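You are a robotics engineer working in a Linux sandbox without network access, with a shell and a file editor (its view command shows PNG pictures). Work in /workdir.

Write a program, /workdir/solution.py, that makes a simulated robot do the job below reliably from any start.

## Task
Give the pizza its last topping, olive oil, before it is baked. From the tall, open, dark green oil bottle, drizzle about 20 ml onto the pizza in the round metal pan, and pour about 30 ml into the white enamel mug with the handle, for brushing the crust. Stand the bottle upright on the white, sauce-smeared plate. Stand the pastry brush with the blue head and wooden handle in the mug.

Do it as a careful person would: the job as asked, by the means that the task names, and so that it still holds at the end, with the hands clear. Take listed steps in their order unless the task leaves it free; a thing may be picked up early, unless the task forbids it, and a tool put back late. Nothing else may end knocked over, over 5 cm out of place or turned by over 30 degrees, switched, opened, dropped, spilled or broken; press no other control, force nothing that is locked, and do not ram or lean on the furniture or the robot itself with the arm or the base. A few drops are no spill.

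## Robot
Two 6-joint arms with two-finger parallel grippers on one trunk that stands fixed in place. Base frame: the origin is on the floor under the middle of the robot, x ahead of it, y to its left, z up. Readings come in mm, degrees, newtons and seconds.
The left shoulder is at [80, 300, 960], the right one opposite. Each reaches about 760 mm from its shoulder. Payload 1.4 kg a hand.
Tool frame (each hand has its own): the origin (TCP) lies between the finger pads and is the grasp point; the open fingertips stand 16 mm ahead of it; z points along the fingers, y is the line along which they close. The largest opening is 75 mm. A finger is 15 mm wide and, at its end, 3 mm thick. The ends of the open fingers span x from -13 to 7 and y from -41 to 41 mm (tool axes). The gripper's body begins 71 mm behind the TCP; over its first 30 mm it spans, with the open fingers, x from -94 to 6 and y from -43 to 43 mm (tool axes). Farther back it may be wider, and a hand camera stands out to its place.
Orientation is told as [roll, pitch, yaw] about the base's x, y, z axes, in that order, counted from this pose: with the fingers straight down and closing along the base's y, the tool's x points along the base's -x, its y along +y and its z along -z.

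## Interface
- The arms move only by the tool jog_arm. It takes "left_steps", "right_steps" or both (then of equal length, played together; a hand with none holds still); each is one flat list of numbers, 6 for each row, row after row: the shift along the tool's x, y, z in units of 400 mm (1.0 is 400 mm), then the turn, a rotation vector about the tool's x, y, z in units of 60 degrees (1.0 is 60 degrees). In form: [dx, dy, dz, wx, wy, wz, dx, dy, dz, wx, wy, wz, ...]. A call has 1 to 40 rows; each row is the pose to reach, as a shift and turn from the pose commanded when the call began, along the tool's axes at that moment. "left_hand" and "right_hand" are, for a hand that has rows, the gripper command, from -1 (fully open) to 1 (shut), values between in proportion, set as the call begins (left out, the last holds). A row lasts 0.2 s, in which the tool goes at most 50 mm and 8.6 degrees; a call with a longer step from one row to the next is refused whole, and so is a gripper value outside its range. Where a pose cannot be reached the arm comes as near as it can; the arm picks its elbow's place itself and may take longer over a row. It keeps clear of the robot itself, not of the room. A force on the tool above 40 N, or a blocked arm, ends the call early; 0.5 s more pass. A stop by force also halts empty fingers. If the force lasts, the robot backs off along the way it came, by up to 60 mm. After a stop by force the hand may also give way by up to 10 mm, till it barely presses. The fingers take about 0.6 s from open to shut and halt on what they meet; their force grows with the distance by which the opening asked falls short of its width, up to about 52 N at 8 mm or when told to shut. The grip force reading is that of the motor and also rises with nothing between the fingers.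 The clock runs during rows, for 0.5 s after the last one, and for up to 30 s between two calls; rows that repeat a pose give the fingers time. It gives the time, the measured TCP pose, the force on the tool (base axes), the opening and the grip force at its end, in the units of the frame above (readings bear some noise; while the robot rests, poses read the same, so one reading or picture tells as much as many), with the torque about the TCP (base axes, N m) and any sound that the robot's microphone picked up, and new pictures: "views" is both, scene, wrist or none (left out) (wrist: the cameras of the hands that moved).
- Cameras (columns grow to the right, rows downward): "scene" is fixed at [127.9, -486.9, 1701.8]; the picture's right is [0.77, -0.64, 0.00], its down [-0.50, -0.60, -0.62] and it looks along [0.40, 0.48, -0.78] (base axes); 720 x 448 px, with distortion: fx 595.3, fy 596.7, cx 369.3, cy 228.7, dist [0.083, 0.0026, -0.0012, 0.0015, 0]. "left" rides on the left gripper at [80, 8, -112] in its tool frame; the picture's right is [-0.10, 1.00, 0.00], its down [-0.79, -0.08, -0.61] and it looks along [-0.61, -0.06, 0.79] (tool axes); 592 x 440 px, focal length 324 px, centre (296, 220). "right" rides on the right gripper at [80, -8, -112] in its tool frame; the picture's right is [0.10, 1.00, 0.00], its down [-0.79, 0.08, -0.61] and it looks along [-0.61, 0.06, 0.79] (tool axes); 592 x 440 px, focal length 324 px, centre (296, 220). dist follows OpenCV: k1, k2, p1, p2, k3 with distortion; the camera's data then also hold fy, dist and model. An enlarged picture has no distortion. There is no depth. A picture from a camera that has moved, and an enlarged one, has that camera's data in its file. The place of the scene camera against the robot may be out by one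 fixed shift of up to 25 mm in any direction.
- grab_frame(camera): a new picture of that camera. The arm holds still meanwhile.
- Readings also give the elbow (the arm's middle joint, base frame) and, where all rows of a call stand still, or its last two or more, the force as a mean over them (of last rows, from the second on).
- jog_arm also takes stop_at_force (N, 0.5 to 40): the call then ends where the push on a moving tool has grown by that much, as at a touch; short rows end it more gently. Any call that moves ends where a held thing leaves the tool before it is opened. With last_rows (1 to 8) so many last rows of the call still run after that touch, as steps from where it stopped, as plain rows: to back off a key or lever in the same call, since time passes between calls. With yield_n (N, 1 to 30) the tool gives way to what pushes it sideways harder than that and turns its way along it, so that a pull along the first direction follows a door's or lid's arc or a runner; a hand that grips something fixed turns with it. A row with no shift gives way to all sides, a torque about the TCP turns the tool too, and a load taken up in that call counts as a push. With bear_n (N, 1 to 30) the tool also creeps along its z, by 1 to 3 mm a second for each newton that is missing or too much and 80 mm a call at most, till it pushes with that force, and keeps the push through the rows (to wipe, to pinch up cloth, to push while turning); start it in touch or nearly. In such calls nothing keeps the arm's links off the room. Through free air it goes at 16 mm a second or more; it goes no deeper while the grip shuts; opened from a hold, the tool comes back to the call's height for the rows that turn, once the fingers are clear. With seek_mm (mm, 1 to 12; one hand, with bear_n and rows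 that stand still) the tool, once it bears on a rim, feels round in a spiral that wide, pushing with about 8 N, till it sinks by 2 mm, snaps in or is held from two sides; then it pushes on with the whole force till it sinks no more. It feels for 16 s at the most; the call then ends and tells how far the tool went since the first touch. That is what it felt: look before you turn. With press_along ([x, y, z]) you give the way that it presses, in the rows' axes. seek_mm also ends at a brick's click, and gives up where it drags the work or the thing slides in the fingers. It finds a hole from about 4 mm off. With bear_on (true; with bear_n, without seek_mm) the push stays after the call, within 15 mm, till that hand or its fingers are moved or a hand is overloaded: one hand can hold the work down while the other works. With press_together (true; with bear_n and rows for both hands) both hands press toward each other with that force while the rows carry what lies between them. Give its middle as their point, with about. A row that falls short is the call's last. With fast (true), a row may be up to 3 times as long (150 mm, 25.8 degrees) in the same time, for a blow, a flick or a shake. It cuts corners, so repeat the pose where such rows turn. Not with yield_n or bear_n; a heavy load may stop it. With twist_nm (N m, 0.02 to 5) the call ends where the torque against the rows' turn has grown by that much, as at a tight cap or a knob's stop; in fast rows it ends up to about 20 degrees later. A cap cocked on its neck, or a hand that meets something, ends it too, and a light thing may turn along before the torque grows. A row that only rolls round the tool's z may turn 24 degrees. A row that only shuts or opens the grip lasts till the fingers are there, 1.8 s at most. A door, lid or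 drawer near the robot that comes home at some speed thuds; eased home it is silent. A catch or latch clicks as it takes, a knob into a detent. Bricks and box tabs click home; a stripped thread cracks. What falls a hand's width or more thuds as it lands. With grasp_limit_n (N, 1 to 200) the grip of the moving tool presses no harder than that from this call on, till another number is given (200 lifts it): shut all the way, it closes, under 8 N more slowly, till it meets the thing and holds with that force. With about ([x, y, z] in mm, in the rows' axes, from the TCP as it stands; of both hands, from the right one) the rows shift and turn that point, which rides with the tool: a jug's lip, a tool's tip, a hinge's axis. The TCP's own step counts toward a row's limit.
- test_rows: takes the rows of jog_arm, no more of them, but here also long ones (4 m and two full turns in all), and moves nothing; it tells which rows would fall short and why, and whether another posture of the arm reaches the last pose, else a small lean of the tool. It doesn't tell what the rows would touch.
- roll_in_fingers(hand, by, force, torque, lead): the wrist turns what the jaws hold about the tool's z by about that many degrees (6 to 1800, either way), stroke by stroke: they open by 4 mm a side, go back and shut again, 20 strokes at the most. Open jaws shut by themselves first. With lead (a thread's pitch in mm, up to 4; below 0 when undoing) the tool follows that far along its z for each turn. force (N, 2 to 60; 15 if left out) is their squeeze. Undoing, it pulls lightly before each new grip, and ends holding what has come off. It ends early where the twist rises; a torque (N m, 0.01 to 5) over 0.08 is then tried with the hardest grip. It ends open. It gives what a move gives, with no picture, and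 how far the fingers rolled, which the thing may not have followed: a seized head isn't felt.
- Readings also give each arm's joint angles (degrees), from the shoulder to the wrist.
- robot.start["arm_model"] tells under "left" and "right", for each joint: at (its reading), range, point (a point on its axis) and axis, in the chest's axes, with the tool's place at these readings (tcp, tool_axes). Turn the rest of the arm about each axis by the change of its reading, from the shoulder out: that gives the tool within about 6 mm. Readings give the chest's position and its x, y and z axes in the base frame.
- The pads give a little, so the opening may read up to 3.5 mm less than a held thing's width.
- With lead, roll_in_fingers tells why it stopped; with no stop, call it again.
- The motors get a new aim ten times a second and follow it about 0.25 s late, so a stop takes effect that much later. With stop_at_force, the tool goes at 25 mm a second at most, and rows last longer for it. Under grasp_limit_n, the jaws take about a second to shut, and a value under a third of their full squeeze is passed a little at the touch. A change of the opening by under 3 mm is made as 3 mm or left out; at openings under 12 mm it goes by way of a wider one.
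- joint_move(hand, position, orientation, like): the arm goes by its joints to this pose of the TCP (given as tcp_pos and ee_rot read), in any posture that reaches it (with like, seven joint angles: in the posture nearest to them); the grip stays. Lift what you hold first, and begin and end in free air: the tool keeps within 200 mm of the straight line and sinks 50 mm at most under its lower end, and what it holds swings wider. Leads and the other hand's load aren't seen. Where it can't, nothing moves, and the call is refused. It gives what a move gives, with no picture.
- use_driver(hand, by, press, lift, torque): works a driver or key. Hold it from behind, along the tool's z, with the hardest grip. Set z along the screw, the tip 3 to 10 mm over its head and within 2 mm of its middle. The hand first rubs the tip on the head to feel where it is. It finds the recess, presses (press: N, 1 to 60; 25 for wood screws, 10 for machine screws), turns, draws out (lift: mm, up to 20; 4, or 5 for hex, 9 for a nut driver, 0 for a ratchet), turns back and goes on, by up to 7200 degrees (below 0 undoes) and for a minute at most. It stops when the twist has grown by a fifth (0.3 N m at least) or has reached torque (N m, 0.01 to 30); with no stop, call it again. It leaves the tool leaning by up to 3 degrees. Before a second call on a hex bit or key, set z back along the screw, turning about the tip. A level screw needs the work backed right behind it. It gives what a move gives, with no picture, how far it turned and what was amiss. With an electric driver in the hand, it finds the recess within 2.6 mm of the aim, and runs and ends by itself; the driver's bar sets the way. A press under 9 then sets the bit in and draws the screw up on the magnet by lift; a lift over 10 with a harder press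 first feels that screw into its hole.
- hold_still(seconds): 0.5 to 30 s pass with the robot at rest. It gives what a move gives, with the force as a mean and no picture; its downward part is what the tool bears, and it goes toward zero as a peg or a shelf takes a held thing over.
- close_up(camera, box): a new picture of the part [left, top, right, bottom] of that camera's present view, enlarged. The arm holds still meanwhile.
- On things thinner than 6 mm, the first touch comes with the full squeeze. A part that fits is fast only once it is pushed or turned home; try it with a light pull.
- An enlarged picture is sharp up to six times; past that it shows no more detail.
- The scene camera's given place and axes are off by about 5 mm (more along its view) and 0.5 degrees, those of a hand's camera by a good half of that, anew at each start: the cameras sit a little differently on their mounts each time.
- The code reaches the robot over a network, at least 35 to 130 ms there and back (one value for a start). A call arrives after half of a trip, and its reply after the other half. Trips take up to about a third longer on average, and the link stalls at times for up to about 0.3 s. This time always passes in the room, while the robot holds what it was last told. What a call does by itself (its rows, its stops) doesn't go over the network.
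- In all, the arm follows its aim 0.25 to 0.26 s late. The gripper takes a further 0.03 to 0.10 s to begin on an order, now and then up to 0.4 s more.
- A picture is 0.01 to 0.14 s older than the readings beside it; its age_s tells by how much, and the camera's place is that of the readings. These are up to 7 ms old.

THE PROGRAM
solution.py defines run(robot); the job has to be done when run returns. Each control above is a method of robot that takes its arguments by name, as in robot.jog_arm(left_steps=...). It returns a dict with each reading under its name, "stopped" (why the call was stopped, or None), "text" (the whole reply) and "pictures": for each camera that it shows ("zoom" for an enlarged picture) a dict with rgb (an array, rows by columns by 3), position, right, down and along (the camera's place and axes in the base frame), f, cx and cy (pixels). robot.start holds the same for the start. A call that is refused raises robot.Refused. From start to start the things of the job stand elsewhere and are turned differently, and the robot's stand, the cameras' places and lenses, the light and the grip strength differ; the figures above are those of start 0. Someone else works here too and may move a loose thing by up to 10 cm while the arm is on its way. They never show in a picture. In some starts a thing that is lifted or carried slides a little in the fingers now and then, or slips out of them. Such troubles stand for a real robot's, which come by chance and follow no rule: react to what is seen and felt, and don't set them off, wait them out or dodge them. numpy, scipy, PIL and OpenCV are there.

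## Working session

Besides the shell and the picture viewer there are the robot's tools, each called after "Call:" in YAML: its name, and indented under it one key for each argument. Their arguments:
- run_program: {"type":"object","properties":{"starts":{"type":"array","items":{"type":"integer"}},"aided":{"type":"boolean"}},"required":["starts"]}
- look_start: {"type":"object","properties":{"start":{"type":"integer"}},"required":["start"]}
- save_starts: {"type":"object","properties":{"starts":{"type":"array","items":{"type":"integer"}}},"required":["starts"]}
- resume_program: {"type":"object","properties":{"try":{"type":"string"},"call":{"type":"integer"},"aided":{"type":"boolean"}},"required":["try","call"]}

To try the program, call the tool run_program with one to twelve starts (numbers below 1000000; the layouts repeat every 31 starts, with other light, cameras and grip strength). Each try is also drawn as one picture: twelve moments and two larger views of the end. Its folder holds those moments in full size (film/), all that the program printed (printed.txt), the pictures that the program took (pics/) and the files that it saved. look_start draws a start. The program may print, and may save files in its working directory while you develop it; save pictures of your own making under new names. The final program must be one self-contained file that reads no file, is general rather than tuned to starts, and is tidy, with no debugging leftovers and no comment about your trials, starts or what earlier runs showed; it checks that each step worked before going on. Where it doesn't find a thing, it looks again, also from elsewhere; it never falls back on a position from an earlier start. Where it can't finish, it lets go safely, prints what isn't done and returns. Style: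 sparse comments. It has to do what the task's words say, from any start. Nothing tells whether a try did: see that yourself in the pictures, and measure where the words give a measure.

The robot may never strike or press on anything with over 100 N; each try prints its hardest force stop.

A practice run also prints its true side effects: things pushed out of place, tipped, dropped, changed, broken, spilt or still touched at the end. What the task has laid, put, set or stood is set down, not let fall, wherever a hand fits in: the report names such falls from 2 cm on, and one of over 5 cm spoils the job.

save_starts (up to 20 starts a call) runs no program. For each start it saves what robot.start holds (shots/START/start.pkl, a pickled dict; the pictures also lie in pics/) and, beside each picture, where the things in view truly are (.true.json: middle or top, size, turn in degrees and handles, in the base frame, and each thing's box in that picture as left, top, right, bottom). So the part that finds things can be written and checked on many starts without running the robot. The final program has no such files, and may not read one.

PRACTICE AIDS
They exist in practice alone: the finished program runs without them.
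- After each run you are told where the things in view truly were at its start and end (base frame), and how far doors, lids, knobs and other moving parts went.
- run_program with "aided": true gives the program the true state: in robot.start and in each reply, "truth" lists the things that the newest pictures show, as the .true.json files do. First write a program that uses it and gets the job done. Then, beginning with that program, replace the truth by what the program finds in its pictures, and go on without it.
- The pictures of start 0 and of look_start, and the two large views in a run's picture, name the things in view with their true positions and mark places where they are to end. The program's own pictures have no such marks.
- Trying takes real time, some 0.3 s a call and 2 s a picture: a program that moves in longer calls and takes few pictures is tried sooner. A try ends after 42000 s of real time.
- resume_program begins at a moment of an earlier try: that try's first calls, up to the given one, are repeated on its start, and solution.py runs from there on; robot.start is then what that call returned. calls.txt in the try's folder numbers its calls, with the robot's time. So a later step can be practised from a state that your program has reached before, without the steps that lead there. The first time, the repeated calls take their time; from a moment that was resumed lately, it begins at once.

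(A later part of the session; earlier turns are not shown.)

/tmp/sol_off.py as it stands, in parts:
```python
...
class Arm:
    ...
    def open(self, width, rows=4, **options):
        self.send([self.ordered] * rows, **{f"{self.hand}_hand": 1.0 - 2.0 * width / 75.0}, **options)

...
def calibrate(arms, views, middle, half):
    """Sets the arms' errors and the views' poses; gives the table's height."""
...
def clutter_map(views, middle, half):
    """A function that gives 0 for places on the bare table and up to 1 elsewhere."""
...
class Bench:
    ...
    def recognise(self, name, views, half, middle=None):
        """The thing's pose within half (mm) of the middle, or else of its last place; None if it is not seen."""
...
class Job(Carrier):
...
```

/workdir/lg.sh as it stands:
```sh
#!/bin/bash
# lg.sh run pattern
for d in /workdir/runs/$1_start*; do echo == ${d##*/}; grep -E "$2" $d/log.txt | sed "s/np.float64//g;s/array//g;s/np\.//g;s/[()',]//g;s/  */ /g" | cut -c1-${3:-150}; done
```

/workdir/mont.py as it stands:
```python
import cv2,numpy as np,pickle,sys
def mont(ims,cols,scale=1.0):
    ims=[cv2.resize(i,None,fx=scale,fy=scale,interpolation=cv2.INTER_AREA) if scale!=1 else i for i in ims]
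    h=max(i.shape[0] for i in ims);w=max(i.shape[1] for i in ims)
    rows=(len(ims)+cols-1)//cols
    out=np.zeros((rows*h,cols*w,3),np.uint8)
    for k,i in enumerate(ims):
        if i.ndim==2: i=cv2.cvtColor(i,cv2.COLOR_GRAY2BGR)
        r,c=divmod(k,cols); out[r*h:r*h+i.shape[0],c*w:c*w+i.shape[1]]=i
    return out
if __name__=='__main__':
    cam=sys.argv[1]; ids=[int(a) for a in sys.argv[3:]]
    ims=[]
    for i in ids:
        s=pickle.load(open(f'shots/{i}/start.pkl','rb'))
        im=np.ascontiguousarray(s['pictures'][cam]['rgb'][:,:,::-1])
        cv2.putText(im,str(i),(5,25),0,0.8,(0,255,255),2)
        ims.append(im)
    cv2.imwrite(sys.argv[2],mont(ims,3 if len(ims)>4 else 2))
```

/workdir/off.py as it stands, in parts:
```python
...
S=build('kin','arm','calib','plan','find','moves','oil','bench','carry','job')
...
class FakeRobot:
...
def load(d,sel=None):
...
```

```bash
cd /workdir; ls -la --time-style=full-iso runs/017_start35 runs/017_start42 | cut -c24-120; for s in 35 41 42 47; do echo == $s; cat runs/017_start$s/printed.txt | tail -n 3; tail -n 2 runs/017_start$s/calls.txt | cut -c1-160; tail -n 3 runs/017_start$s/log.txt 2>/dev/null | cut -c1-160; done
```

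```text
nt    4096 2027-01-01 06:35:17.974157449 +0000 .
nt    4096 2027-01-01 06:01:40.082083696 +0000 ..
nt    2345 1970-01-01 00:00:00.000000000 +0000 calls.txt
nt    4096 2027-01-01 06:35:17.958157448 +0000 film
nt 1601870 1970-01-01 00:00:00.000000000 +0000 film.png
nt    6499 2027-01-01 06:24:23.062133512 +0000 log.txt
nt    4096 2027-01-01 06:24:22.998133510 +0000 pics
nt       0 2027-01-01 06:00:42.490976500 +0000 printed.txt
nt   98050 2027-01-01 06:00:41.933856143 +0000 solution.py



nt    4096 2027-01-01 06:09:04.162099927 +0000 .
nt    4096 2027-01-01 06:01:40.082083696 +0000 ..
nt    1181 1970-01-01 00:00:00.000000000 +0000 calls.txt
nt    4096 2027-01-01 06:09:04.150099927 +0000 film
nt 1700896 1970-01-01 00:00:00.000000000 +0000 film.png
nt    2739 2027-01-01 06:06:31.186094336 +0000 log.txt
nt    4096 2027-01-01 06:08:33.530098808 +0000 pics
nt       0 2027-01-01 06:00:45.744498726 +0000 printed.txt
nt   98050 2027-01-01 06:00:45.271726745 +0000 solution.py
== 35
118 303.5 s grab_frame
119 309.2 s jog_arm
watch ('left', True, array([   8.1,   33. ,   49.3,   69.7,   74.9, -110.2])) n39 c114 cpu0.2
recognise ('pan', array([691.1,  54.1, 739.5,   0. ])) n40 c116 cpu0.0
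recognise ('pan', array([691.1,  54.4, 739.7,   0. ])) n41 c118 cpu0.1
== 41
99 235.2 s jog_arm
100 237.5 s jog_arm
glide ('right', 229.1, array([ 472.3, -226.7,  938.9]), array([ -6.2,  -0.7, -24.4])) n38 c94 cpu0.0
settle ('right', 233.2, array([ 471.3, -225.8,  936.7]), array([ -5.2,  -1.5, -22.2])) n38 c98 cpu0.0
glide ('right', 235.2, array([ 469.3, -218. ,  935.5]), array([ -3.2,  -9.3, -45. ])) n38 c99 cpu0.0
== 42
60 139.5 s grab_frame
61 139.6 s close_up
fit_held ('', array([-3.9, -2.1, -5.2]), array([-0.4,  2.4,  0.4]), np.float64(0.4)) n26 c61 cpu2.1
oil_level 145.87540755339865 n26 c61 cpu0.1
measure ('V 414.7', {'pan': array([], dtype=float64), 'mug': array([], dtype=float64)}, 'bias 0.00', array([  3.7,   0. , 140.3]), 139.4) n26 c61 cpu2.4
== 47
65 142.4 s grab_frame
66 142.5 s close_up
fit_held ('', array([-4.4, -1.5, -4.6]), array([-0.3,  2.2,  2.4]), np.float64(0.44)) n26 c66 cpu2.2
oil_level 177.34339658848566 n26 c66 cpu0.1
measure ('V 509.4', {'pan': array([], dtype=float64), 'mug': array([], dtype=float64)}, 'bias 0.00', array([  4.3,   0. , 139.8]), 142.4) n26 c66 cpu2.4
```

```bash
cd /workdir; sed "s/np.float64//g;s/array//g;s/np\.//g;s/[()',]//g;s/  */ /g" runs/017_start39/log.txt | awk '/^survey/{p=1} p' | cut -c1-150 | head -36; sed -n 40,62p runs/017_start39/calls.txt | cut -c1-110
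```

```text
survey 739.4377557982558 {pan: [742.7 52.7 739.7 0. ] plate: [ 837.8 -290.1 738.3 0. ] mug: [441.4 143.1 740.3 0. ] bottle: [ 477.1 -314.6 740.9 -122.
watch left True [ 25.9 46.1 60.3 19.3 22.6 -102.4] n18 c43 cpu0.8
fit_bottle [ 478.4 -315.4 741.7 -121.5] 0.42 n20 c46 cpu0.4
recognise bottle [ 478.4 -315.4 741.7 -121.5] n20 c46 cpu0.4
glide right 119.0 [ 426.7 -282.2 881.8] [-1.1 -0.8 -0.1] n20 c47 cpu0.0
settle right 119.0 [ 426.7 -282.2 881.8] [-1.1 -0.8 -0.1] n20 c47 cpu0.0
fit_bottle [ 476.8 -317.1 742.2 -123.5] 0.44 n22 c49 cpu0.5
recognise bottle [ 476.8 -317.1 742.2 -123.5] n22 c49 cpu0.5
glide right 121.3 [ 452.5 -299.9 877.4] [-0.7 -0.6 -0.2] n22 c50 cpu0.0
settle right 121.3 [ 452.5 -299.9 877.4] [-0.7 -0.6 -0.2] n22 c50 cpu0.0
fit_bottle [ 476.3 -317.3 742.4 -123.8] 0.39 n24 c52 cpu0.5
recognise bottle [ 476.3 -317.3 742.4 -123.8] n24 c52 cpu0.5
glide right 123.6 [ 476. -316.5 875.9] [ 0.2 -0.8 1.6] n24 c53 cpu0.0
settle right 124.6 [ 476.9 -317.6 876.7] [-0.7 0.3 0.8] n24 c54 cpu0.0
open right 126.6 61.2 [-1.3 0.2 -0.2] n24 c55 cpu0.0
pick right bottle True 61.2 n24 c55 cpu2.3
glide RAISED the right arm was halted: stopped in row 15 right hand: the held thing left the tool; the commanded pose is now the measured one
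glide right 154.1 [ 470.1 -314.5 1000.8] [-13.1 10.1 -65.4] n24 c62 cpu0.0
glide RAISED the right arm was halted: stopped in row 8 right hand: the arm was blocked; the commanded pose is now the measured one
set_down RAISED the right arm was halted: stopped in row 8 right hand: the arm was blocked; the commanded pose is now the measured one
put_back RAISED the right arm was halted: stopped in row 8 right hand: the arm was blocked; the commanded pose is now the measured one
recover RAISED the right arm was halted: stopped in row 8 right hand: the arm was blocked; the commanded pose is now the measured one
glide right 165.4 [ 473.1 -309.2 1002. ] [-16.2 4.8 -66.6] n24 c67 cpu0.0
glide right 167.6 [ 499.9 -329.8 1001.6] [ -23.6 12.6 -104.2] n24 c68 cpu0.0
settle right 171.9 [ 505. -310.1 993.2] [-28.8 -7.2 -95.7] n24 c72 cpu0.0
glide right 173.9 [ 507.1 -304.9 983.9] [ -30.9 -12.4 -110.5] n24 c73 cpu0.0
glide right 182.2 [ 490.7 -295.4 990.9] [-14.4 -21.9 -9.3] n24 c75 cpu0.0
settle right 184.2 [ 481.1 -313.1 992.5] [ -4.9 -4.1 -10.8] n24 c77 cpu0.0
open right 186.2 75.0 [ 9.3 10.7 7.9] n24 c78 cpu0.0
set_down bottle [ 476.3 -317.3 742.4 -123.8] [[406.0 -238.0 884.0] -98.0 0] n24 c79 cpu0.1
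put_back None n24 c79 cpu0.2
open left 191.1 75.0 [ 6.5 0.3 -2.8] n24 c80 cpu0.0
open left 192.5 75.0 [ 6.5 0.3 -2.8] n24 c81 cpu0.0
open right 193.9 75.0 [ 5.4 7.3 11. ] n24 c82 cpu0.0
open right 195.3 75.0 [ 5.5 7.3 10.9] n24 c83 cpu0.0
recover None n24 c84 cpu2.5
40 68.4 s grab_frame
41 99.5 s jog_arm
42 105.3 s jog_arm
43 110.3 s jog_arm
44 115.2 s jog_arm
45 115.3 s grab_frame
46 115.4 s grab_frame
47 119.0 s jog_arm
48 119.1 s grab_frame
49 119.2 s grab_frame
50 121.3 s jog_arm
51 121.4 s grab_frame
52 121.5 s grab_frame
53 123.6 s jog_arm
54 124.6 s jog_arm
55 126.6 s jog_arm
56 130.6 s jog_arm
57 131.4 s joint_move
58 134.4 s jog_arm
59 144.3 s jog_arm
60 149.4 s jog_arm
61 152.0 s jog_arm
62 154.1 s jog_arm
```

View /workdir/runs/017_start39/film.png

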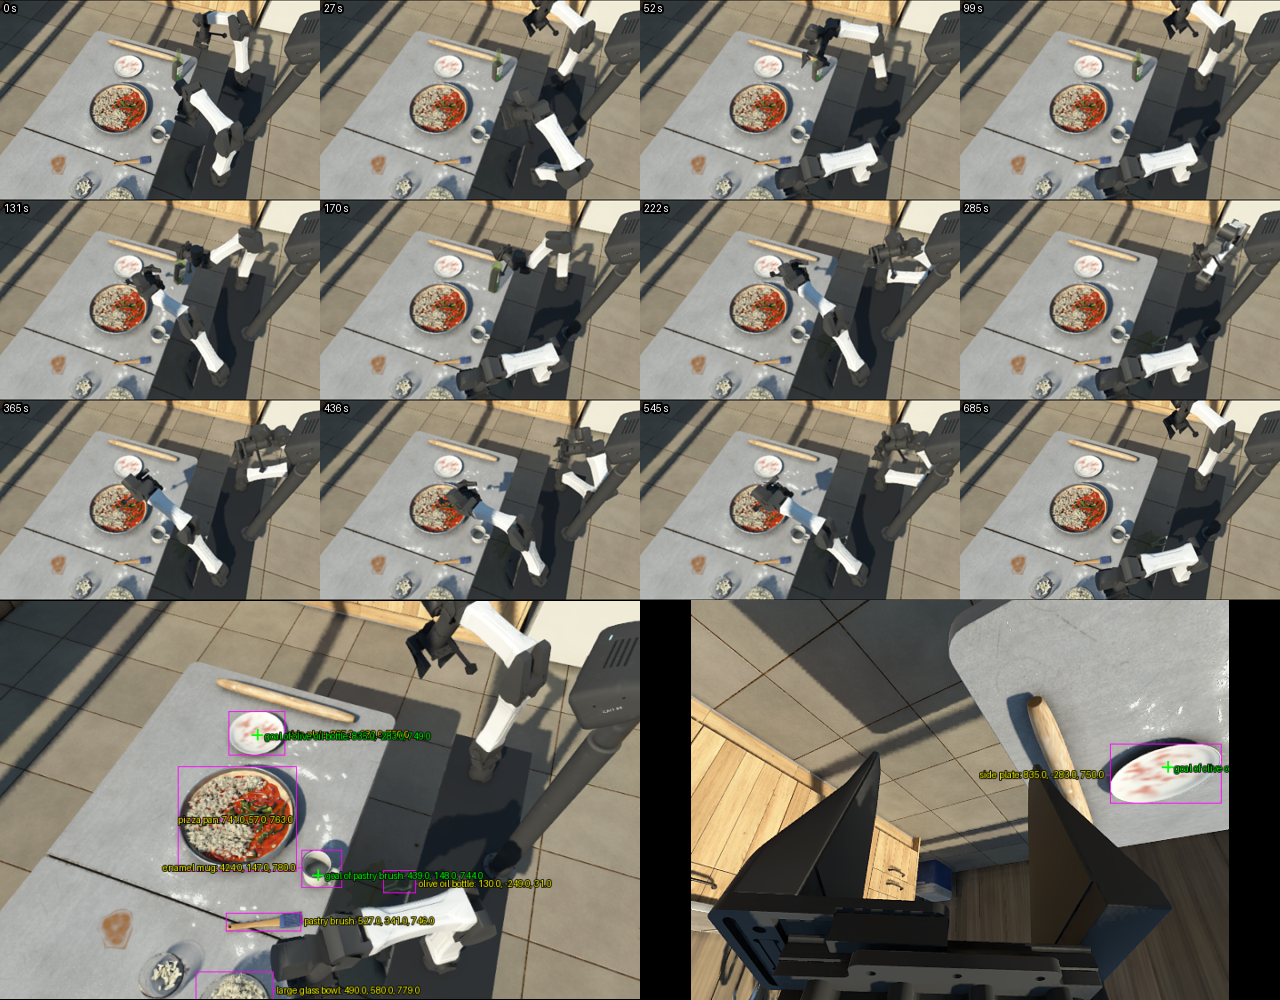

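```bash
cd /workdir; free -m | head -2; cat /sys/fs/cgroup/memory.max /sys/fs/cgroup/memory.peak 2>/dev/null; grep -i oom /sys/fs/cgroup/memory.events 2>/dev/null; dmesg 2>/dev/null | grep -i -E "oom|killed" | tail -n 5 | cut -c1-200
cat > t63.py <<'E'
from off import *
rec=pickle.load(open(sys.argv[1]+'/rec.pkl','rb')); h=sys.argv[2]
for i in range(int(sys.argv[3])-1,int(sys.argv[4])):
    n,k,r=rec['calls'][i]
    if h+'_tcp_pos' in r and (h+'_steps' in k or k.get('hand')==h):
        t=[(t['centre'],t['tilt']) for t in r.get('truth') or () if sys.argv[5] in t['name']]
        print(i+1,n,len(k.get(h+'_steps',[]))//6,r['clock'],r[h+'_tcp_pos'],r[h+'_finger_gap'],r[h+'_gripper_force'],r[h+'_ft_force'],(r['stopped'] or '')[:60],[l for l in r['text'].split('\n') if 'sound' in l or 'hear' in l or 'thud' in l],t)
E
python t63.py runs/017_start39 right 54 80 bottle
sed "s/np.float64//g;s/array//g;s/np\.//g;s/[()',]//g;s/  */ /g" runs/017_start41/log.txt | awk '/^pick/{p=1} p' | grep -v "^watch\|^recog\|^fit_bottle" | cut -c1-150 | head -30
```

```text
               total        used        free      shared  buff/cache   available
Mem:            3984         298        3763          13          92        3686
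54 jog_arm 2 124.6 [487.8, -315.4, 867.8] 75.0 0.0 [-0.9, 0.6, -0.2]  [] [([476.0, -310.0, 884.0], 0)]
55 jog_arm 6 126.6 [488.5, -315.3, 868.8] 61.2 56.5 [-1.9, -0.1, 0.3]  [] [([476.0, -310.0, 884.0], 0)]
56 jog_arm 21 130.6 [500.4, -326.9, 991.6] 21.2 55.3 [1.2, 0.1, 1.0] stopped in row 15 (right hand): the held thing left the tool [] [([454.0, -295.0, 885.0], 2)]
57 joint_move 0 131.4 [501.2, -327.1, 996.5] 21.2 56.2 [-0.6, -1.2, -11.4]  [] [([456.0, -296.0, 887.0], 3)]
58 jog_arm 12 134.4 [501.3, -327.3, 1101.6] 21.2 55.9 [-0.1, 0.0, -10.2]  [] [([457.0, -296.0, 992.0], 3)]
61 jog_arm 10 152.0 [459.7, -295.3, 989.1] 21.2 55.7 [0.8, -0.3, -1.5]  [] [([405.0, -261.0, 886.0], 5)]
62 jog_arm 7 154.1 [483.2, -312.4, 993.0] 21.1 55.9 [-2.5, -1.5, 11.2]  [] [([424.0, -269.0, 886.0], 8)]
63 jog_arm 8 156.8 [510.1, -328.6, 995.7] 21.1 56.1 [0.1, -0.2, 0.9] stopped in row 8 (right hand): the arm was blocked; the comm [] [([440.0, -279.0, 886.0], 13)]
64 joint_move 0 157.7 [510.8, -329.0, 1003.6] 20.9 56.0 [-0.3, 0.6, -13.9]  [] [([444.0, -279.0, 891.0], 12)]
65 jog_arm 12 160.7 [510.5, -329.1, 1110.9] 20.9 56.5 [-0.4, -0.4, -9.2]  [] [([444.0, -279.0, 997.0], 11)]
66 jog_arm 10 163.4 [459.8, -296.0, 990.4] 21.1 56.4 [4.8, 0.0, -3.2]  [] [([401.0, -257.0, 886.0], 9)]
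67 jog_arm 7 165.4 [486.1, -306.9, 994.3] 21.1 56.5 [-3.0, 0.3, 9.1]  [] [([437.0, -262.0, 886.0], 8)]
68 jog_arm 8 167.6 [514.0, -327.5, 994.5] 21.1 56.0 [-7.3, -3.4, 15.7]  [] [([451.0, -272.0, 886.0], 14)]
69 jog_arm 2 168.7 [518.8, -318.0, 985.7] 21.1 55.7 [-2.3, -5.8, 21.0]  [] [([462.0, -257.0, 885.0], 17)]
70 jog_arm 2 169.9 [518.5, -314.3, 984.4] 21.1 56.1 [-1.4, -7.1, 18.9]  [] [([466.0, -249.0, 883.0], 20)]
71 jog_arm 2 170.9 [518.6, -311.5, 985.0] 21.1 55.8 [-2.4, -7.7, 18.5]  [] [([466.0, -246.0, 883.0], 20)]
72 jog_arm 2 171.9 [518.6, -307.3, 986.2] 21.1 55.3 [-1.9, -7.8, 18.2]  [] [([466.0, -243.0, 883.0], 20)]
73 jog_arm 7 173.9 [520.8, -302.0, 977.2] 20.9 55.8 [-4.2, -6.7, 23.0]  [] [([476.0, -228.0, 880.0], 25)]
74 jog_arm 8 176.1 [519.4, -302.9, 974.9] 20.9 56.3 [-5.3, -6.2, 26.7]  [] [([476.0, -228.0, 880.0], 25)]
75 jog_arm 27 182.2 [501.5, -292.9, 982.8] 21.2 55.8 [5.0, 0.5, -1.1]  [] [([443.0, -239.0, 885.0], 16)]
76 jog_arm 2 183.2 [494.3, -306.2, 984.0] 21.2 55.7 [3.6, 4.1, 1.4]  [] [([430.0, -259.0, 886.0], 13)]
77 jog_arm 2 184.2 [492.3, -310.9, 984.1] 21.2 55.9 [2.9, 3.1, 3.2]  [] [([428.0, -263.0, 886.0], 13)]
78 jog_arm 5 186.2 [478.0, -326.0, 964.9] 75.0 0.1 [0.2, -0.3, 0.7]  [] [([428.0, -258.0, 886.0], 11)]
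79 jog_arm 14 189.7 [398.1, -268.1, 1031.3] 75.0 0.0 [2.3, -0.9, -2.1]  [] [([406.0, -238.0, 884.0], 0)]
pick right bottle False 75.0 n24 c55 cpu1.8
glide right 141.2 [ 387.3 -251.6 883.8] [ 0.1 0.8 -0.6] n26 c61 cpu0.0
settle right 141.2 [ 387.3 -251.6 883.8] [ 0.1 0.8 -0.6] n26 c61 cpu0.0
glide right 143.7 [ 407.6 -227.5 878.4] [0.8 0.6 0. ] n28 c64 cpu0.0
settle right 143.7 [ 407.6 -227.5 878.4] [0.8 0.6 0. ] n28 c64 cpu0.0
glide right 146.0 [ 428.4 -205.1 878.5] [ 0.3 -0.8 0.2] n30 c67 cpu0.0
settle right 146.0 [ 428.4 -205.1 878.5] [ 0.3 -0.8 0.2] n30 c67 cpu0.0
open right 148.0 62.0 [-0.1 -1. -0.4] n30 c68 cpu0.0
pick right bottle True 62.0 n30 c68 cpu1.5
glide right 153.1 [ 432.1 -204.4 986.7] [-3.4 -0.8 -7.9] n30 c69 cpu0.0
weigh 8.014681941277589 n30 c69 cpu0.0
fit_held [-11.5 2.4 3.2] [ 0.1 13.6 4.1] 0.25 n32 c74 cpu2.2
oil_level None n32 c74 cpu0.1
fit_held [ -3.3 1. -21. ] [ 0.7 -7.5 5.6] 0.25 n34 c79 cpu2.4
oil_level None n34 c79 cpu0.1
fit_held [3.4 1. 5.4] [ 0.3 12.2 -1.3] 0.23 n36 c84 cpu2.0
oil_level 91.42967435182688 n36 c84 cpu0.1
measure V 251.0 {pan: [] dtype=float64 mug: [] dtype=float64} bias 0.00 [ 11.3 0. 150.8] 185.0 n36 c84 cpu14.9
glide right 226.9 [ 451.7 -246.6 953.9] [-0.8 1.8 -1.4] n38 c93 cpu0.0
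glide right 229.1 [ 472.3 -226.7 938.9] [ -6.2 -0.7 -24.4] n38 c94 cpu0.0
settle right 233.2 [ 471.3 -225.8 936.7] [ -5.2 -1.5 -22.2] n38 c98 cpu0.0
glide right 235.2 [ 469.3 -218. 935.5] [ -3.2 -9.3 -45. ] n38 c99 cpu0.0
```

```bash
cd /workdir; python t63.py runs/017_start33 left 220 270 brush | grep -B2 -A2 "left the"; python t63.py runs/015_start20 left 224 232 brush;  python t63.py runs/015_start26 left 284 290 brush
```

```text
232 jog_arm 2 718.9 [463.2, 369.4, 753.2] 26.0 0.3 [-3.2, -0.4, 10.3]  [] [([498.0, 419.0, 746.0], 0)]
233 jog_arm 6 721.1 [463.4, 369.9, 753.2] 16.5 56.9 [-1.5, -0.8, 11.1]  [] [([495.0, 421.0, 746.0], 0)]
234 jog_arm 9 723.7 [466.4, 370.3, 812.9] 0.0 42.4 [-0.6, -0.2, 0.3] stopped in row 7 (left hand): the held thing left the tool;  [] [([495.0, 420.0, 746.0], 0)]
235 joint_move 0 724.8 [466.4, 370.2, 812.9] 0.0 42.3 [0.5, 0.0, -1.0]  [] [([495.0, 420.0, 746.0], 0)]
236 jog_arm 4 726.4 [466.4, 370.2, 812.9] 0.0 42.1 [1.0, 0.0, -0.2]  [] [([495.0, 420.0, 746.0], 0)]
224 jog_arm 4 516.5 [426.4, 310.1, 754.1] 26.8 3.8 [-3.6, -0.1, 10.8]  [] [([487.0, 338.0, 746.0], 0)]
225 jog_arm 3 517.6 [426.4, 310.0, 753.7] 26.8 4.2 [-3.5, -0.4, 12.5]  [] [([487.0, 338.0, 746.0], 0)]
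226 jog_arm 6 519.6 [427.0, 310.4, 753.9] 16.6 51.0 [-0.3, 0.4, 12.6]  [] [([487.0, 339.0, 746.0], 0)]
227 jog_arm 9 522.0 [425.6, 310.0, 831.7] 16.5 51.0 [0.3, 0.4, -2.9]  [] [([485.0, 339.0, 820.0], 1)]
229 jog_arm 21 530.1 [423.3, 225.8, 864.5] 0.0 39.0 [0.1, -0.2, -0.7] stopped in row 6 (left hand): the held thing left the tool;  [] [([461.0, 287.0, 746.0], 0)]
230 joint_move 0 530.9 [423.3, 225.8, 864.6] 0.0 39.3 [-0.7, 0.4, -0.3]  [] [([461.0, 287.0, 746.0], 0)]
231 jog_arm 4 532.3 [423.3, 225.8, 864.6] 0.0 39.6 [-0.2, 0.3, 0.0]  [] [([461.0, 287.0, 746.0], 0)]
232 jog_arm 4 533.9 [423.4, 225.9, 864.6] 44.2 0.0 [0.6, 0.5, -0.8]  [] [([461.0, 287.0, 746.0], 0)]
284 jog_arm 4 757.4 [295.2, 648.1, 763.1] 26.5 0.1 [-2.8, -2.7, 7.4]  [] [([258.0, 585.0, 746.0], 0)]
285 jog_arm 2 758.4 [295.1, 648.2, 762.5] 26.4 0.2 [-2.6, -0.8, 9.9]  [] [([258.0, 585.0, 746.0], 0)]
286 jog_arm 6 760.3 [295.4, 649.1, 762.0] 17.2 58.9 [-2.1, 0.2, 11.2]  [] [([256.0, 587.0, 746.0], 0)]
287 jog_arm 9 762.5 [287.7, 641.2, 815.9] 0.0 40.4 [0.0, -0.1, 0.5] stopped in row 7 (left hand): the held thing left the tool;  [] [([252.0, 576.0, 746.0], 0)]
288 joint_move 0 763.3 [287.8, 641.1, 816.0] 0.0 40.1 [0.2, 1.4, 0.2]  [] [([252.0, 576.0, 746.0], 0)]
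289 jog_arm 4 764.6 [287.8, 641.1, 816.0] 0.0 40.4 [0.0, 0.5, -0.1]  [] [([252.0, 576.0, 746.0], 0)]
290 jog_arm 4 766.2 [287.8, 641.1, 816.0] 43.7 0.1 [-0.3, -0.7, -0.5]  [] [([252.0, 576.0, 746.0], 0)]
```

```bash
cd /workdir; python t63.py runs/017_start33 left 180 226 brush | grep -B3 "left the" | cut -c1-200
echo first-gauge scores; for d in runs/01[57]_start*; do echo -n "${d#runs/0}: "; grep "^fit_held " $d/log.txt | sed 's/.*float64(\([0-9.]*\)).*/\1/' | head -n 5 | tr '\n' ' '; echo -n " | "; done; echo
./lg.sh 017 "^measure" 110 | awk '/^==/{if(l)print l; printf "%s ",$2; l=""; next}{l=$0}END{print l}'
cat > t64.py <<'E'
from off import *
import resource
m=lambda t:print(t,resource.getrusage(0).ru_maxrss//1024,'MB',flush=True)
m('import'); rec,A,V=load('runs/017_start34',lambda k,e:k<18); V=V[:18]; m('views')
t=time.time(); tb=S.calibrate(A,V,S.MIDDLE,S.HALF); m('calib %.0f s'%(time.time()-t))
J=S.Job(FakeRobot(0)); J.table=tb
for n in S.THINGS: J.recognise(n,V,S.HALF,S.MIDDLE); m(n)
S.clutter_map(V,np.array([*S.MIDDLE,tb]),S.HALF); m('clutter')
E
python t64.py | tr '\n' ';'
```

```text
209 jog_arm 4 672.5 [475.5, 377.8, 754.1] 26.2 0.5 [-3.5, -0.5, 6.2]  [] [([509.0, 426.0, 746.0], 0)]
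210 jog_arm 3 674.0 [475.4, 378.2, 753.7] 26.2 0.9 [-0.5, -0.4, 9.4]  [] [([509.0, 426.0, 746.0], 0)]
211 jog_arm 6 676.5 [475.5, 377.6, 753.6] 16.5 56.5 [-3.5, -0.6, 9.0]  [] [([507.0, 427.0, 746.0], 0)]
212 jog_arm 9 679.5 [476.4, 377.2, 834.6] 0.0 42.3 [-1.9, -0.2, -0.2] stopped in row 9 (left hand): the held thing left the tool;  [] [([498.0, 419.0, 746.0], 0)]
first-gauge scores
15_start0: 0.37 0.92 0.92 0.91 0.91  | 15_start2: 0.41 0.92 0.91 0.92 0.92  | 15_start20: 0.39 0.91 0.91 0.91 0.87  | 15_start24: 0.43 0.87 0.86 0.4 0.42  | 15_start26: 0.46 0.84 0.81 0.8 0.48  | 15_start5: 0.37 0.87 0.9 0.87 0.87  | 17_start33: 0.4 0.9 0.89 0.88 0.86  | 17_start34: 0.37 0.92 0.91 0.91 0.91  | 17_start35: 0.38 0.92 0.4  | 17_start37: 0.4 0.92 0.92 0.92 0.93  | 17_start38: 0.43 0.94 0.94 0.93 0.93  | 17_start39:  | 17_start40: 0.41 0.29 0.93 0.92 0.92  | 17_start41: 0.25 0.25 0.23  | 17_start42: 0.4  | 17_start47: 0.44  | 17_start55: 0.44 0.9 0.92 0.91 0.92  | 17_start60: 0.38 0.91 0.91 0.92 0.9  | 
017_start33 measure V 383.2 {pan: [ 8.2 15.3] mug: [ 7.2 7.4 1.9 11. ]} bias -0.34 [ -2.9 0. 164.5] 583.0 n53 c177 cpu0.5
017_start34 measure V 406.4 {pan: [13.3 4.6 2.1] mug: [ 8. 10.3 3.8 3.3 1.5 3.1]} bias -0.58 [ 4.6 0. 142.5] 614.0 n53 c16
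017_start35 measure V 438.1 {pan: [10.6] mug: [] dtype=float64} bias -0.25 [ -0.2 -0. 137.1] 285.1 n39 c113 cpu2.3
017_start37 measure V 410.8 {pan: [5.4 8.7 2.9 0.6] mug: [] dtype=float64} bias -0.02 [ 3. -0. 160.9] 322.1 n38 c109 cpu0.
017_start38 measure V 434.0 {pan: [8.4 8.6 3.3] mug: [3.3 9.7 8.3 4.1 2.6]} bias -0.26 [ 2.5 -0. 140.7] 486.6 n50 c156 cpu
017_start39 017_start40 measure V 469.3 {pan: [12.6 1.1 1.9 3.4] mug: [7.3 8.9 6.5 5. ]} bias -0.30 [ -0.7 0. 136.1] 510.2 n52 c160 cp
017_start41 measure V 251.0 {pan: [] dtype=float64 mug: [] dtype=float64} bias 0.00 [ 11.3 0. 150.8] 185.0 n36 c84 cpu14.9
017_start42 measure V 414.7 {pan: [] dtype=float64 mug: [] dtype=float64} bias 0.00 [ 3.7 0. 140.3] 139.4 n26 c61 cpu2.4
017_start47 measure V 509.4 {pan: [] dtype=float64 mug: [] dtype=float64} bias 0.00 [ 4.3 0. 139.8] 142.4 n26 c66 cpu2.4
017_start55 measure V 338.7 {pan: [ 4. 10.4 3.5 1.1] mug: [5.4 8.8 6.3 7.5]} bias -0.00 [ -1.9 0. 134.2] 549.9 n50 c148 cp
017_start60 measure V 374.9 {pan: [12.2 3.1 2.3 2.6] mug: [7.9 7.1 5.6 3.4 3.3]} bias -0.30 [ 0.7 0. 138. ] 674.8 n57 c197
import 92 MB;views 178 MB;calib 14 s 328 MB;pan 328 MB;plate 328 MB;mug 328 MB;bottle 328 MB;brush 336 MB;clutter 336 MB;
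```

```bash
cd /workdir; ls; wc -l src/*.py; cat dv.sh; cat src/arm.py
```

```text
all27.sh
ba.py
dev.py
dv.sh
ed.py
lg.sh
lst.py
mk.sh
mm.py
mont.py
off.py
pics
runs
shots
solution.py
src
src_bak1
start0
t0.py
t1.py
t10.py
t11.py
t12.py
t13.py
t14.py
t15.py
t16.py
t17.py
t18.py
t19.py
t2.py
t20.py
t21.py
t22.py
t23.py
t24.py
t25.py
t26.py
t27.py
t28.py
t29.py
t3.py
t30.py
t31.py
t32.py
t33.py
t34.py
t35.py
t36.py
t37.py
t38.py
t39.py
t4.py
t40.py
t41.py
t42.py
t43.py
t44.py
t45.py
t46.py
t47.py
t48.py
t49.py
t5.py
t50.py
t51.py
t52.py
t53.py
t54.py
t55.py
t56.py
t57.py
t58.py
t59.py
t6.py
t60.py
t61.py
t62.py
t63.py
t64.py
t7.py
t8.py
t9.py
v
   210 src/arm.py
   181 src/bench.py
   131 src/calib.py
   188 src/carry.py
    37 src/dbg.py
   319 src/find.py
   253 src/job.py
   151 src/kin.py
   202 src/moves.py
    91 src/oil.py
    90 src/plan.py
    32 src/x1.py
    27 src/x10.py
    33 src/x2.py
    35 src/x3.py
    48 src/x4.py
    74 src/x5.py
    19 src/x6.py
    23 src/x7.py
    67 src/x8.py
     2 src/x9.py
    40 src/xarm.py
    36 src/xlib.py
    20 src/xplan.py
  2309 total
#!/bin/bash
./mk.sh kin.py arm.py calib.py plan.py find.py moves.py oil.py bench.py carry.py job.py "$@"


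FRICTION = np.array([0.15, 0.55, 0.5, 0.45, 0.4, 0.3])
STIFFNESS = np.array([80.0, 80.0, 80.0, 13.0, 14.0, 14.0])
FLEX = np.array([0.0, 0.09, 0.06, 0.5, 0.5, 0.5])
EMPTY, NOTHING = 5.0, np.zeros((0, 4))
FOCAL, WIDTH, HEIGHT = 324.4, 592, 440
FINGERS = np.array([[45, 340], [190, 160], [228, 160], [228, 300], [365, 300], [365, 160], [400, 160],
                    [560, 320], [592, 440], [0, 440]], float)


class Failure(Exception):
    pass


def sample(image, uv):
    flat = uv.reshape(-1, 1, 2).astype(np.float32)
    parts = [cv2.remap(image, flat[i:i + 30000], None, cv2.INTER_LINEAR) for i in range(0, len(flat), 30000)]
    return np.concatenate(parts).reshape(uv.shape[:-1] + image.shape[2:])


class View:
    """A hand camera's picture with its corrected pose T."""

    def __init__(self, arm, picture):
        self.arm, self.q = arm, arm.read.copy()
        self.rgb, self.f = np.asarray(picture["rgb"]), float(picture["f"])
        self.centre = np.array([picture["cx"], picture["cy"]], float) - 0.5
        u, _, v = np.linalg.svd(np.array([picture["right"], picture["down"], picture["along"]], float).T)
        self.told = pose(u @ v, picture["position"])
        self.T = arm.camera(self.q, self.told, arm.error)
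        self.log = np.log(self.rgb.astype(np.float32) + 12.0)
        self.fields, self.free = {}, np.zeros(self.rgb.shape[:2], np.float32)
        self.free[3:-3, 3:-3] = 1.0
        outline = (FINGERS - [WIDTH / 2, HEIGHT / 2]) * self.f / FOCAL + self.centre
        cv2.fillPoly(self.free, [outline.astype(np.int32)], 0.0)

    def project(self, points):
        c = apply(inv(self.T), points)
        return np.where(c[..., 2:] > 20.0, c[..., :2] / np.maximum(c[..., 2:], 20.0) * self.f + self.centre, -9999.0)

    def hide(self, spheres, depth):
        """Leave out what spheres nearer than this depth cover."""
        for uv, z, r in zip(self.project(spheres[:, :3]), apply(inv(self.T), spheres[:, :3])[:, 2], spheres[:, 3]):
            if 60.0 < z < depth and abs(uv).max() < 5000.0:
                cv2.circle(self.free, (int(uv[0]), int(uv[1])), int(r * self.f / z), 0.0, -1)


class Arm:
    """Moves one soft arm along true joint angles, making up for offsets, friction and load."""

    def __init__(self, robot, hand):
        self.robot, self.hand = robot, hand
        self.take(robot.start)
        self.sent, self.ordered = self.told, self.read.copy()
        # Six joint offsets, the camera's turn and shift on its mount, the shift of the arm's base.
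        self.error = np.zeros(15)
        self.weight, self.centre, self.held = 0.0, np.zeros(3), NOTHING
        self.lead, self.trim, self.barred = np.zeros(6), np.zeros(6), []
        self.aim = self.joints()
        self.mount = inv(self.told) @ View(self, robot.start["pictures"][hand]).told

    def take(self, reply):
        get = lambda name: np.array(reply[f"{self.hand}_{name}"], float)
        self.told = pose(Rotation.from_euler("xyz", get("ee_rot"), degrees=True).as_matrix() @ DOWN, get("tcp_pos"))
        self.read, self.gap, self.clock = np.delete(get("joint angles"), 2), float(get("finger_gap")), reply["clock"]

    def hold(self, inside, shape, weight, centre):
        self.weight, self.centre = weight, apply(inside, centre * UP)
        self.held = np.c_[apply(inside, shape[:, :3]), shape[:, 3]]

    def unload(self):
        self.weight, self.held = 0.0, NOTHING

    def weigh(self):
        """Take the load from how far the joints sag."""
        give = levers(self.hand, self.aim, apply(fk(self.hand, self.aim), self.centre)) / STIFFNESS
        self.weight = max(0.0, float(np.radians(self.ordered - self.lead - self.read) @ give / (give @ give)))
        self.trim = np.zeros(6)

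    def burden(self, q):
        """Torques with which the load pulls at the joints."""
        if not self.weight:
            return np.zeros(6)
        return -self.weight * levers(self.hand, q, apply(fk(self.hand, q), self.centre))

    def offsets(self, q, error):
        own = -9.0 * levers(self.hand, q, apply(fk(self.hand, q), [-44.0, 0.0, -120.0]))
        return error[:6] + FLEX * own

    def correction(self, q, error):
        return shifted(error[12:]) @ fk(self.hand, q + self.offsets(q, error)) @ inv(fk(self.hand, q))

    def camera(self, q, told, error):
        return self.correction(q, error) @ told @ pose(turned(error[6:9]), error[9:12])

    def joints(self):
        return self.read + self.offsets(self.read, self.error)

    def tool(self):
        return self.correction(self.read, self.error) @ self.told

    def pose_at(self, q):
        return shifted(self.error[12:]) @ fk(self.hand, q)

    def motors(self, q):
        return q - self.offsets(q, self.error) - np.degrees(self.burden(q) / STIFFNESS)

    def solve(self, T):
        """True joint angles for a tool pose, and the degrees that the motors have to spare."""
        q, stretch = ik(self.hand, shifted(-self.error[12:]) @ T)
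        room = min(spare(q - self.error[:6]), 0.6 * stretch)
        return q, min(room, spare(self.motors(q))) if room > -9.0 else room

    def spheres(self, q, gap=None):
        own = balls(self.hand, q, self.gap if gap is None else gap)
        both = np.vstack([np.c_[apply(fk(self.hand, q), self.held[:, :3]), self.held[:, 3]], own]) if len(self.held) else own
        return both + [*self.error[12:], 0.0]

    def ghost(self, q):
        """The arm where it is told to be; by that the robot judges whether its arms would meet."""
        return balls(self.hand, self.motors(q), self.gap)

    def send(self, orders, **options):
        poses = [fk(self.hand, np.clip(q, LIMITS[:, 0], LIMITS[:, 1])) for q in orders]
        steps = []
        for T in poses:
            D = inv(self.sent) @ T
            steps += [*(D[:3, 3] / 400.0), *(rotvec(D[:3, :3]) / 60.0)]
        reply = self.robot.jog_arm(**{f"{self.hand}_steps": [float(v) for v in steps]}, **options)
        self.take(reply)
        self.sent, self.ordered = poses[-1], orders[-1]
        if reply["stopped"] or "out of reach" in reply["text"]:
            self.barred += [self.joints()] * ("would meet" in reply["text"])
            self.anchor()
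            raise Failure(f"the {self.hand} arm was halted: {reply['stopped'] or 'a pose is out of reach'}")
        if len(self.held) and self.gap < EMPTY:
            raise Failure(f"the {self.hand} hand has lost what it held")

    def anchor(self):
        """Make the commanded pose known again after a stop."""
        self.aim, self.lead, self.trim = self.joints(), np.zeros(6), np.zeros(6)
        self.weight *= self.gap > EMPTY
        self.sent, self.ordered = self.told, self.read
        q = np.clip(self.motors(self.aim), LIMITS[:, 0], LIMITS[:, 1])
        T = fk(self.hand, q)
        angles = Rotation.from_matrix(T[:3, :3] @ DOWN).as_euler("xyz", degrees=True)
        with contextlib.suppress(self.robot.Refused):
            self.take(self.robot.joint_move(hand=self.hand, position=T[:3, 3].tolist(), orientation=angles.tolist(),
                                            like=np.insert(q, 2, 0.0).tolist()))
            self.sent, self.ordered = T, q

    def follow(self, path, speed=1.0, ease=3, rest=0):
        """Go through the joint waypoints; at speed 1 a row is 30 mm or 5 degrees."""
        dense = np.array([self.aim] + [q for a, b in zip([self.aim, *path], path) for q in between(a, b, 2.0)])
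        poses = [fk(self.hand, q) for q in dense]
        cost = [max(np.linalg.norm(b[:3, 3] - a[:3, 3]) / 30.0, angle(a, b) / 5.0) for a, b in zip(poses, poses[1:])]
        time = np.r_[0.0, np.cumsum(np.maximum(cost, abs(np.diff(dense, axis=0)).max(1) / 7.0 + 1e-9))] / speed
        stops = np.linspace(0.0, time[-1], int(time[-1]) + 2)[1:]
        self.play(np.array([np.interp(stops, time, column) for column in dense.T]).T, ease, rest)

    def play(self, rows, ease=2, rest=0):
        """Go through joint angles that lie a row apart, smoothed over ease rows."""
        for part in np.array_split(rows, len(rows) // (40 - ease - rest) + 1):
            orders = [self.ordered] * (ease - 1)
            for q in part:
                self.lead = np.clip(self.lead + 3.0 * (q - self.aim), -FRICTION, FRICTION)
                self.trim = self.trim * math.exp(-abs(q - self.aim).max() / 40.0)
                self.aim = q
                orders.append(self.motors(q) + self.lead + self.trim)
            orders += [orders[-1]] * (ease - 1 + rest)
            self.send([np.mean(orders[i:i + ease], axis=0) for i in range(len(orders) - ease + 1)])

    def line(self, start, end):
        """Joint waypoints on a straight line between two tool poses, or None."""
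        turn = rotvec(start[:3, :3].T @ end[:3, :3])
        count = int(max(np.linalg.norm(end[:3, 3] - start[:3, 3]) / 20.0, np.linalg.norm(turn) / 8.0)) + 1
        path = [self.solve(pose(start[:3, :3] @ turned(turn * t), start[:3, 3] * (1 - t) + end[:3, 3] * t))
                for t in np.arange(1, count + 1) / count]
        return [q for q, _ in path] if min(room for _, room in path) > -9.0 else None

    def glide(self, T, **options):
        path = self.line(self.pose_at(self.aim), T)
        if path is None:
            raise Failure(f"the {self.hand} arm cannot reach {T[:3, 3].round()}")
        self.follow(path, **options)

    def miss(self):
        return self.pose_at(self.aim)[:3, 3] - self.tool()[:3, 3]

    def settle(self, within=1.5, tries=4):
        for _ in range(tries):
            off = self.aim - self.joints()
            if np.linalg.norm(self.miss()) < within and abs(off).max() < within / 2.0:
                break
            self.trim = np.clip(self.trim + 0.9 * off * (abs(off) > 0.08), -4.0, 4.0)
            self.follow([self.aim], ease=2)

    def open(self, width, rows=4, **options):
        self.send([self.ordered] * rows, **{f"{self.hand}_hand": 1.0 - 2.0 * width / 75.0}, **options)

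    def look(self, point=None, zoom=1.0):
        if zoom <= 1.0:
            return View(self, self.robot.grab_frame(camera=self.hand)["pictures"][self.hand])
        c = apply(inv(self.camera(self.read, self.told @ self.mount, self.error)), point)
        size = np.array([WIDTH, HEIGHT])
        half = np.round(size / 2.0 / zoom)
        middle = np.clip(np.round(c[:2] / c[2] * FOCAL + size / 2.0), half, size - half)
        box = [int(v) for v in (*(middle - half), *(middle + half))]
        return View(self, self.robot.close_up(camera=self.hand, box=box)["pictures"]["zoom"])
```

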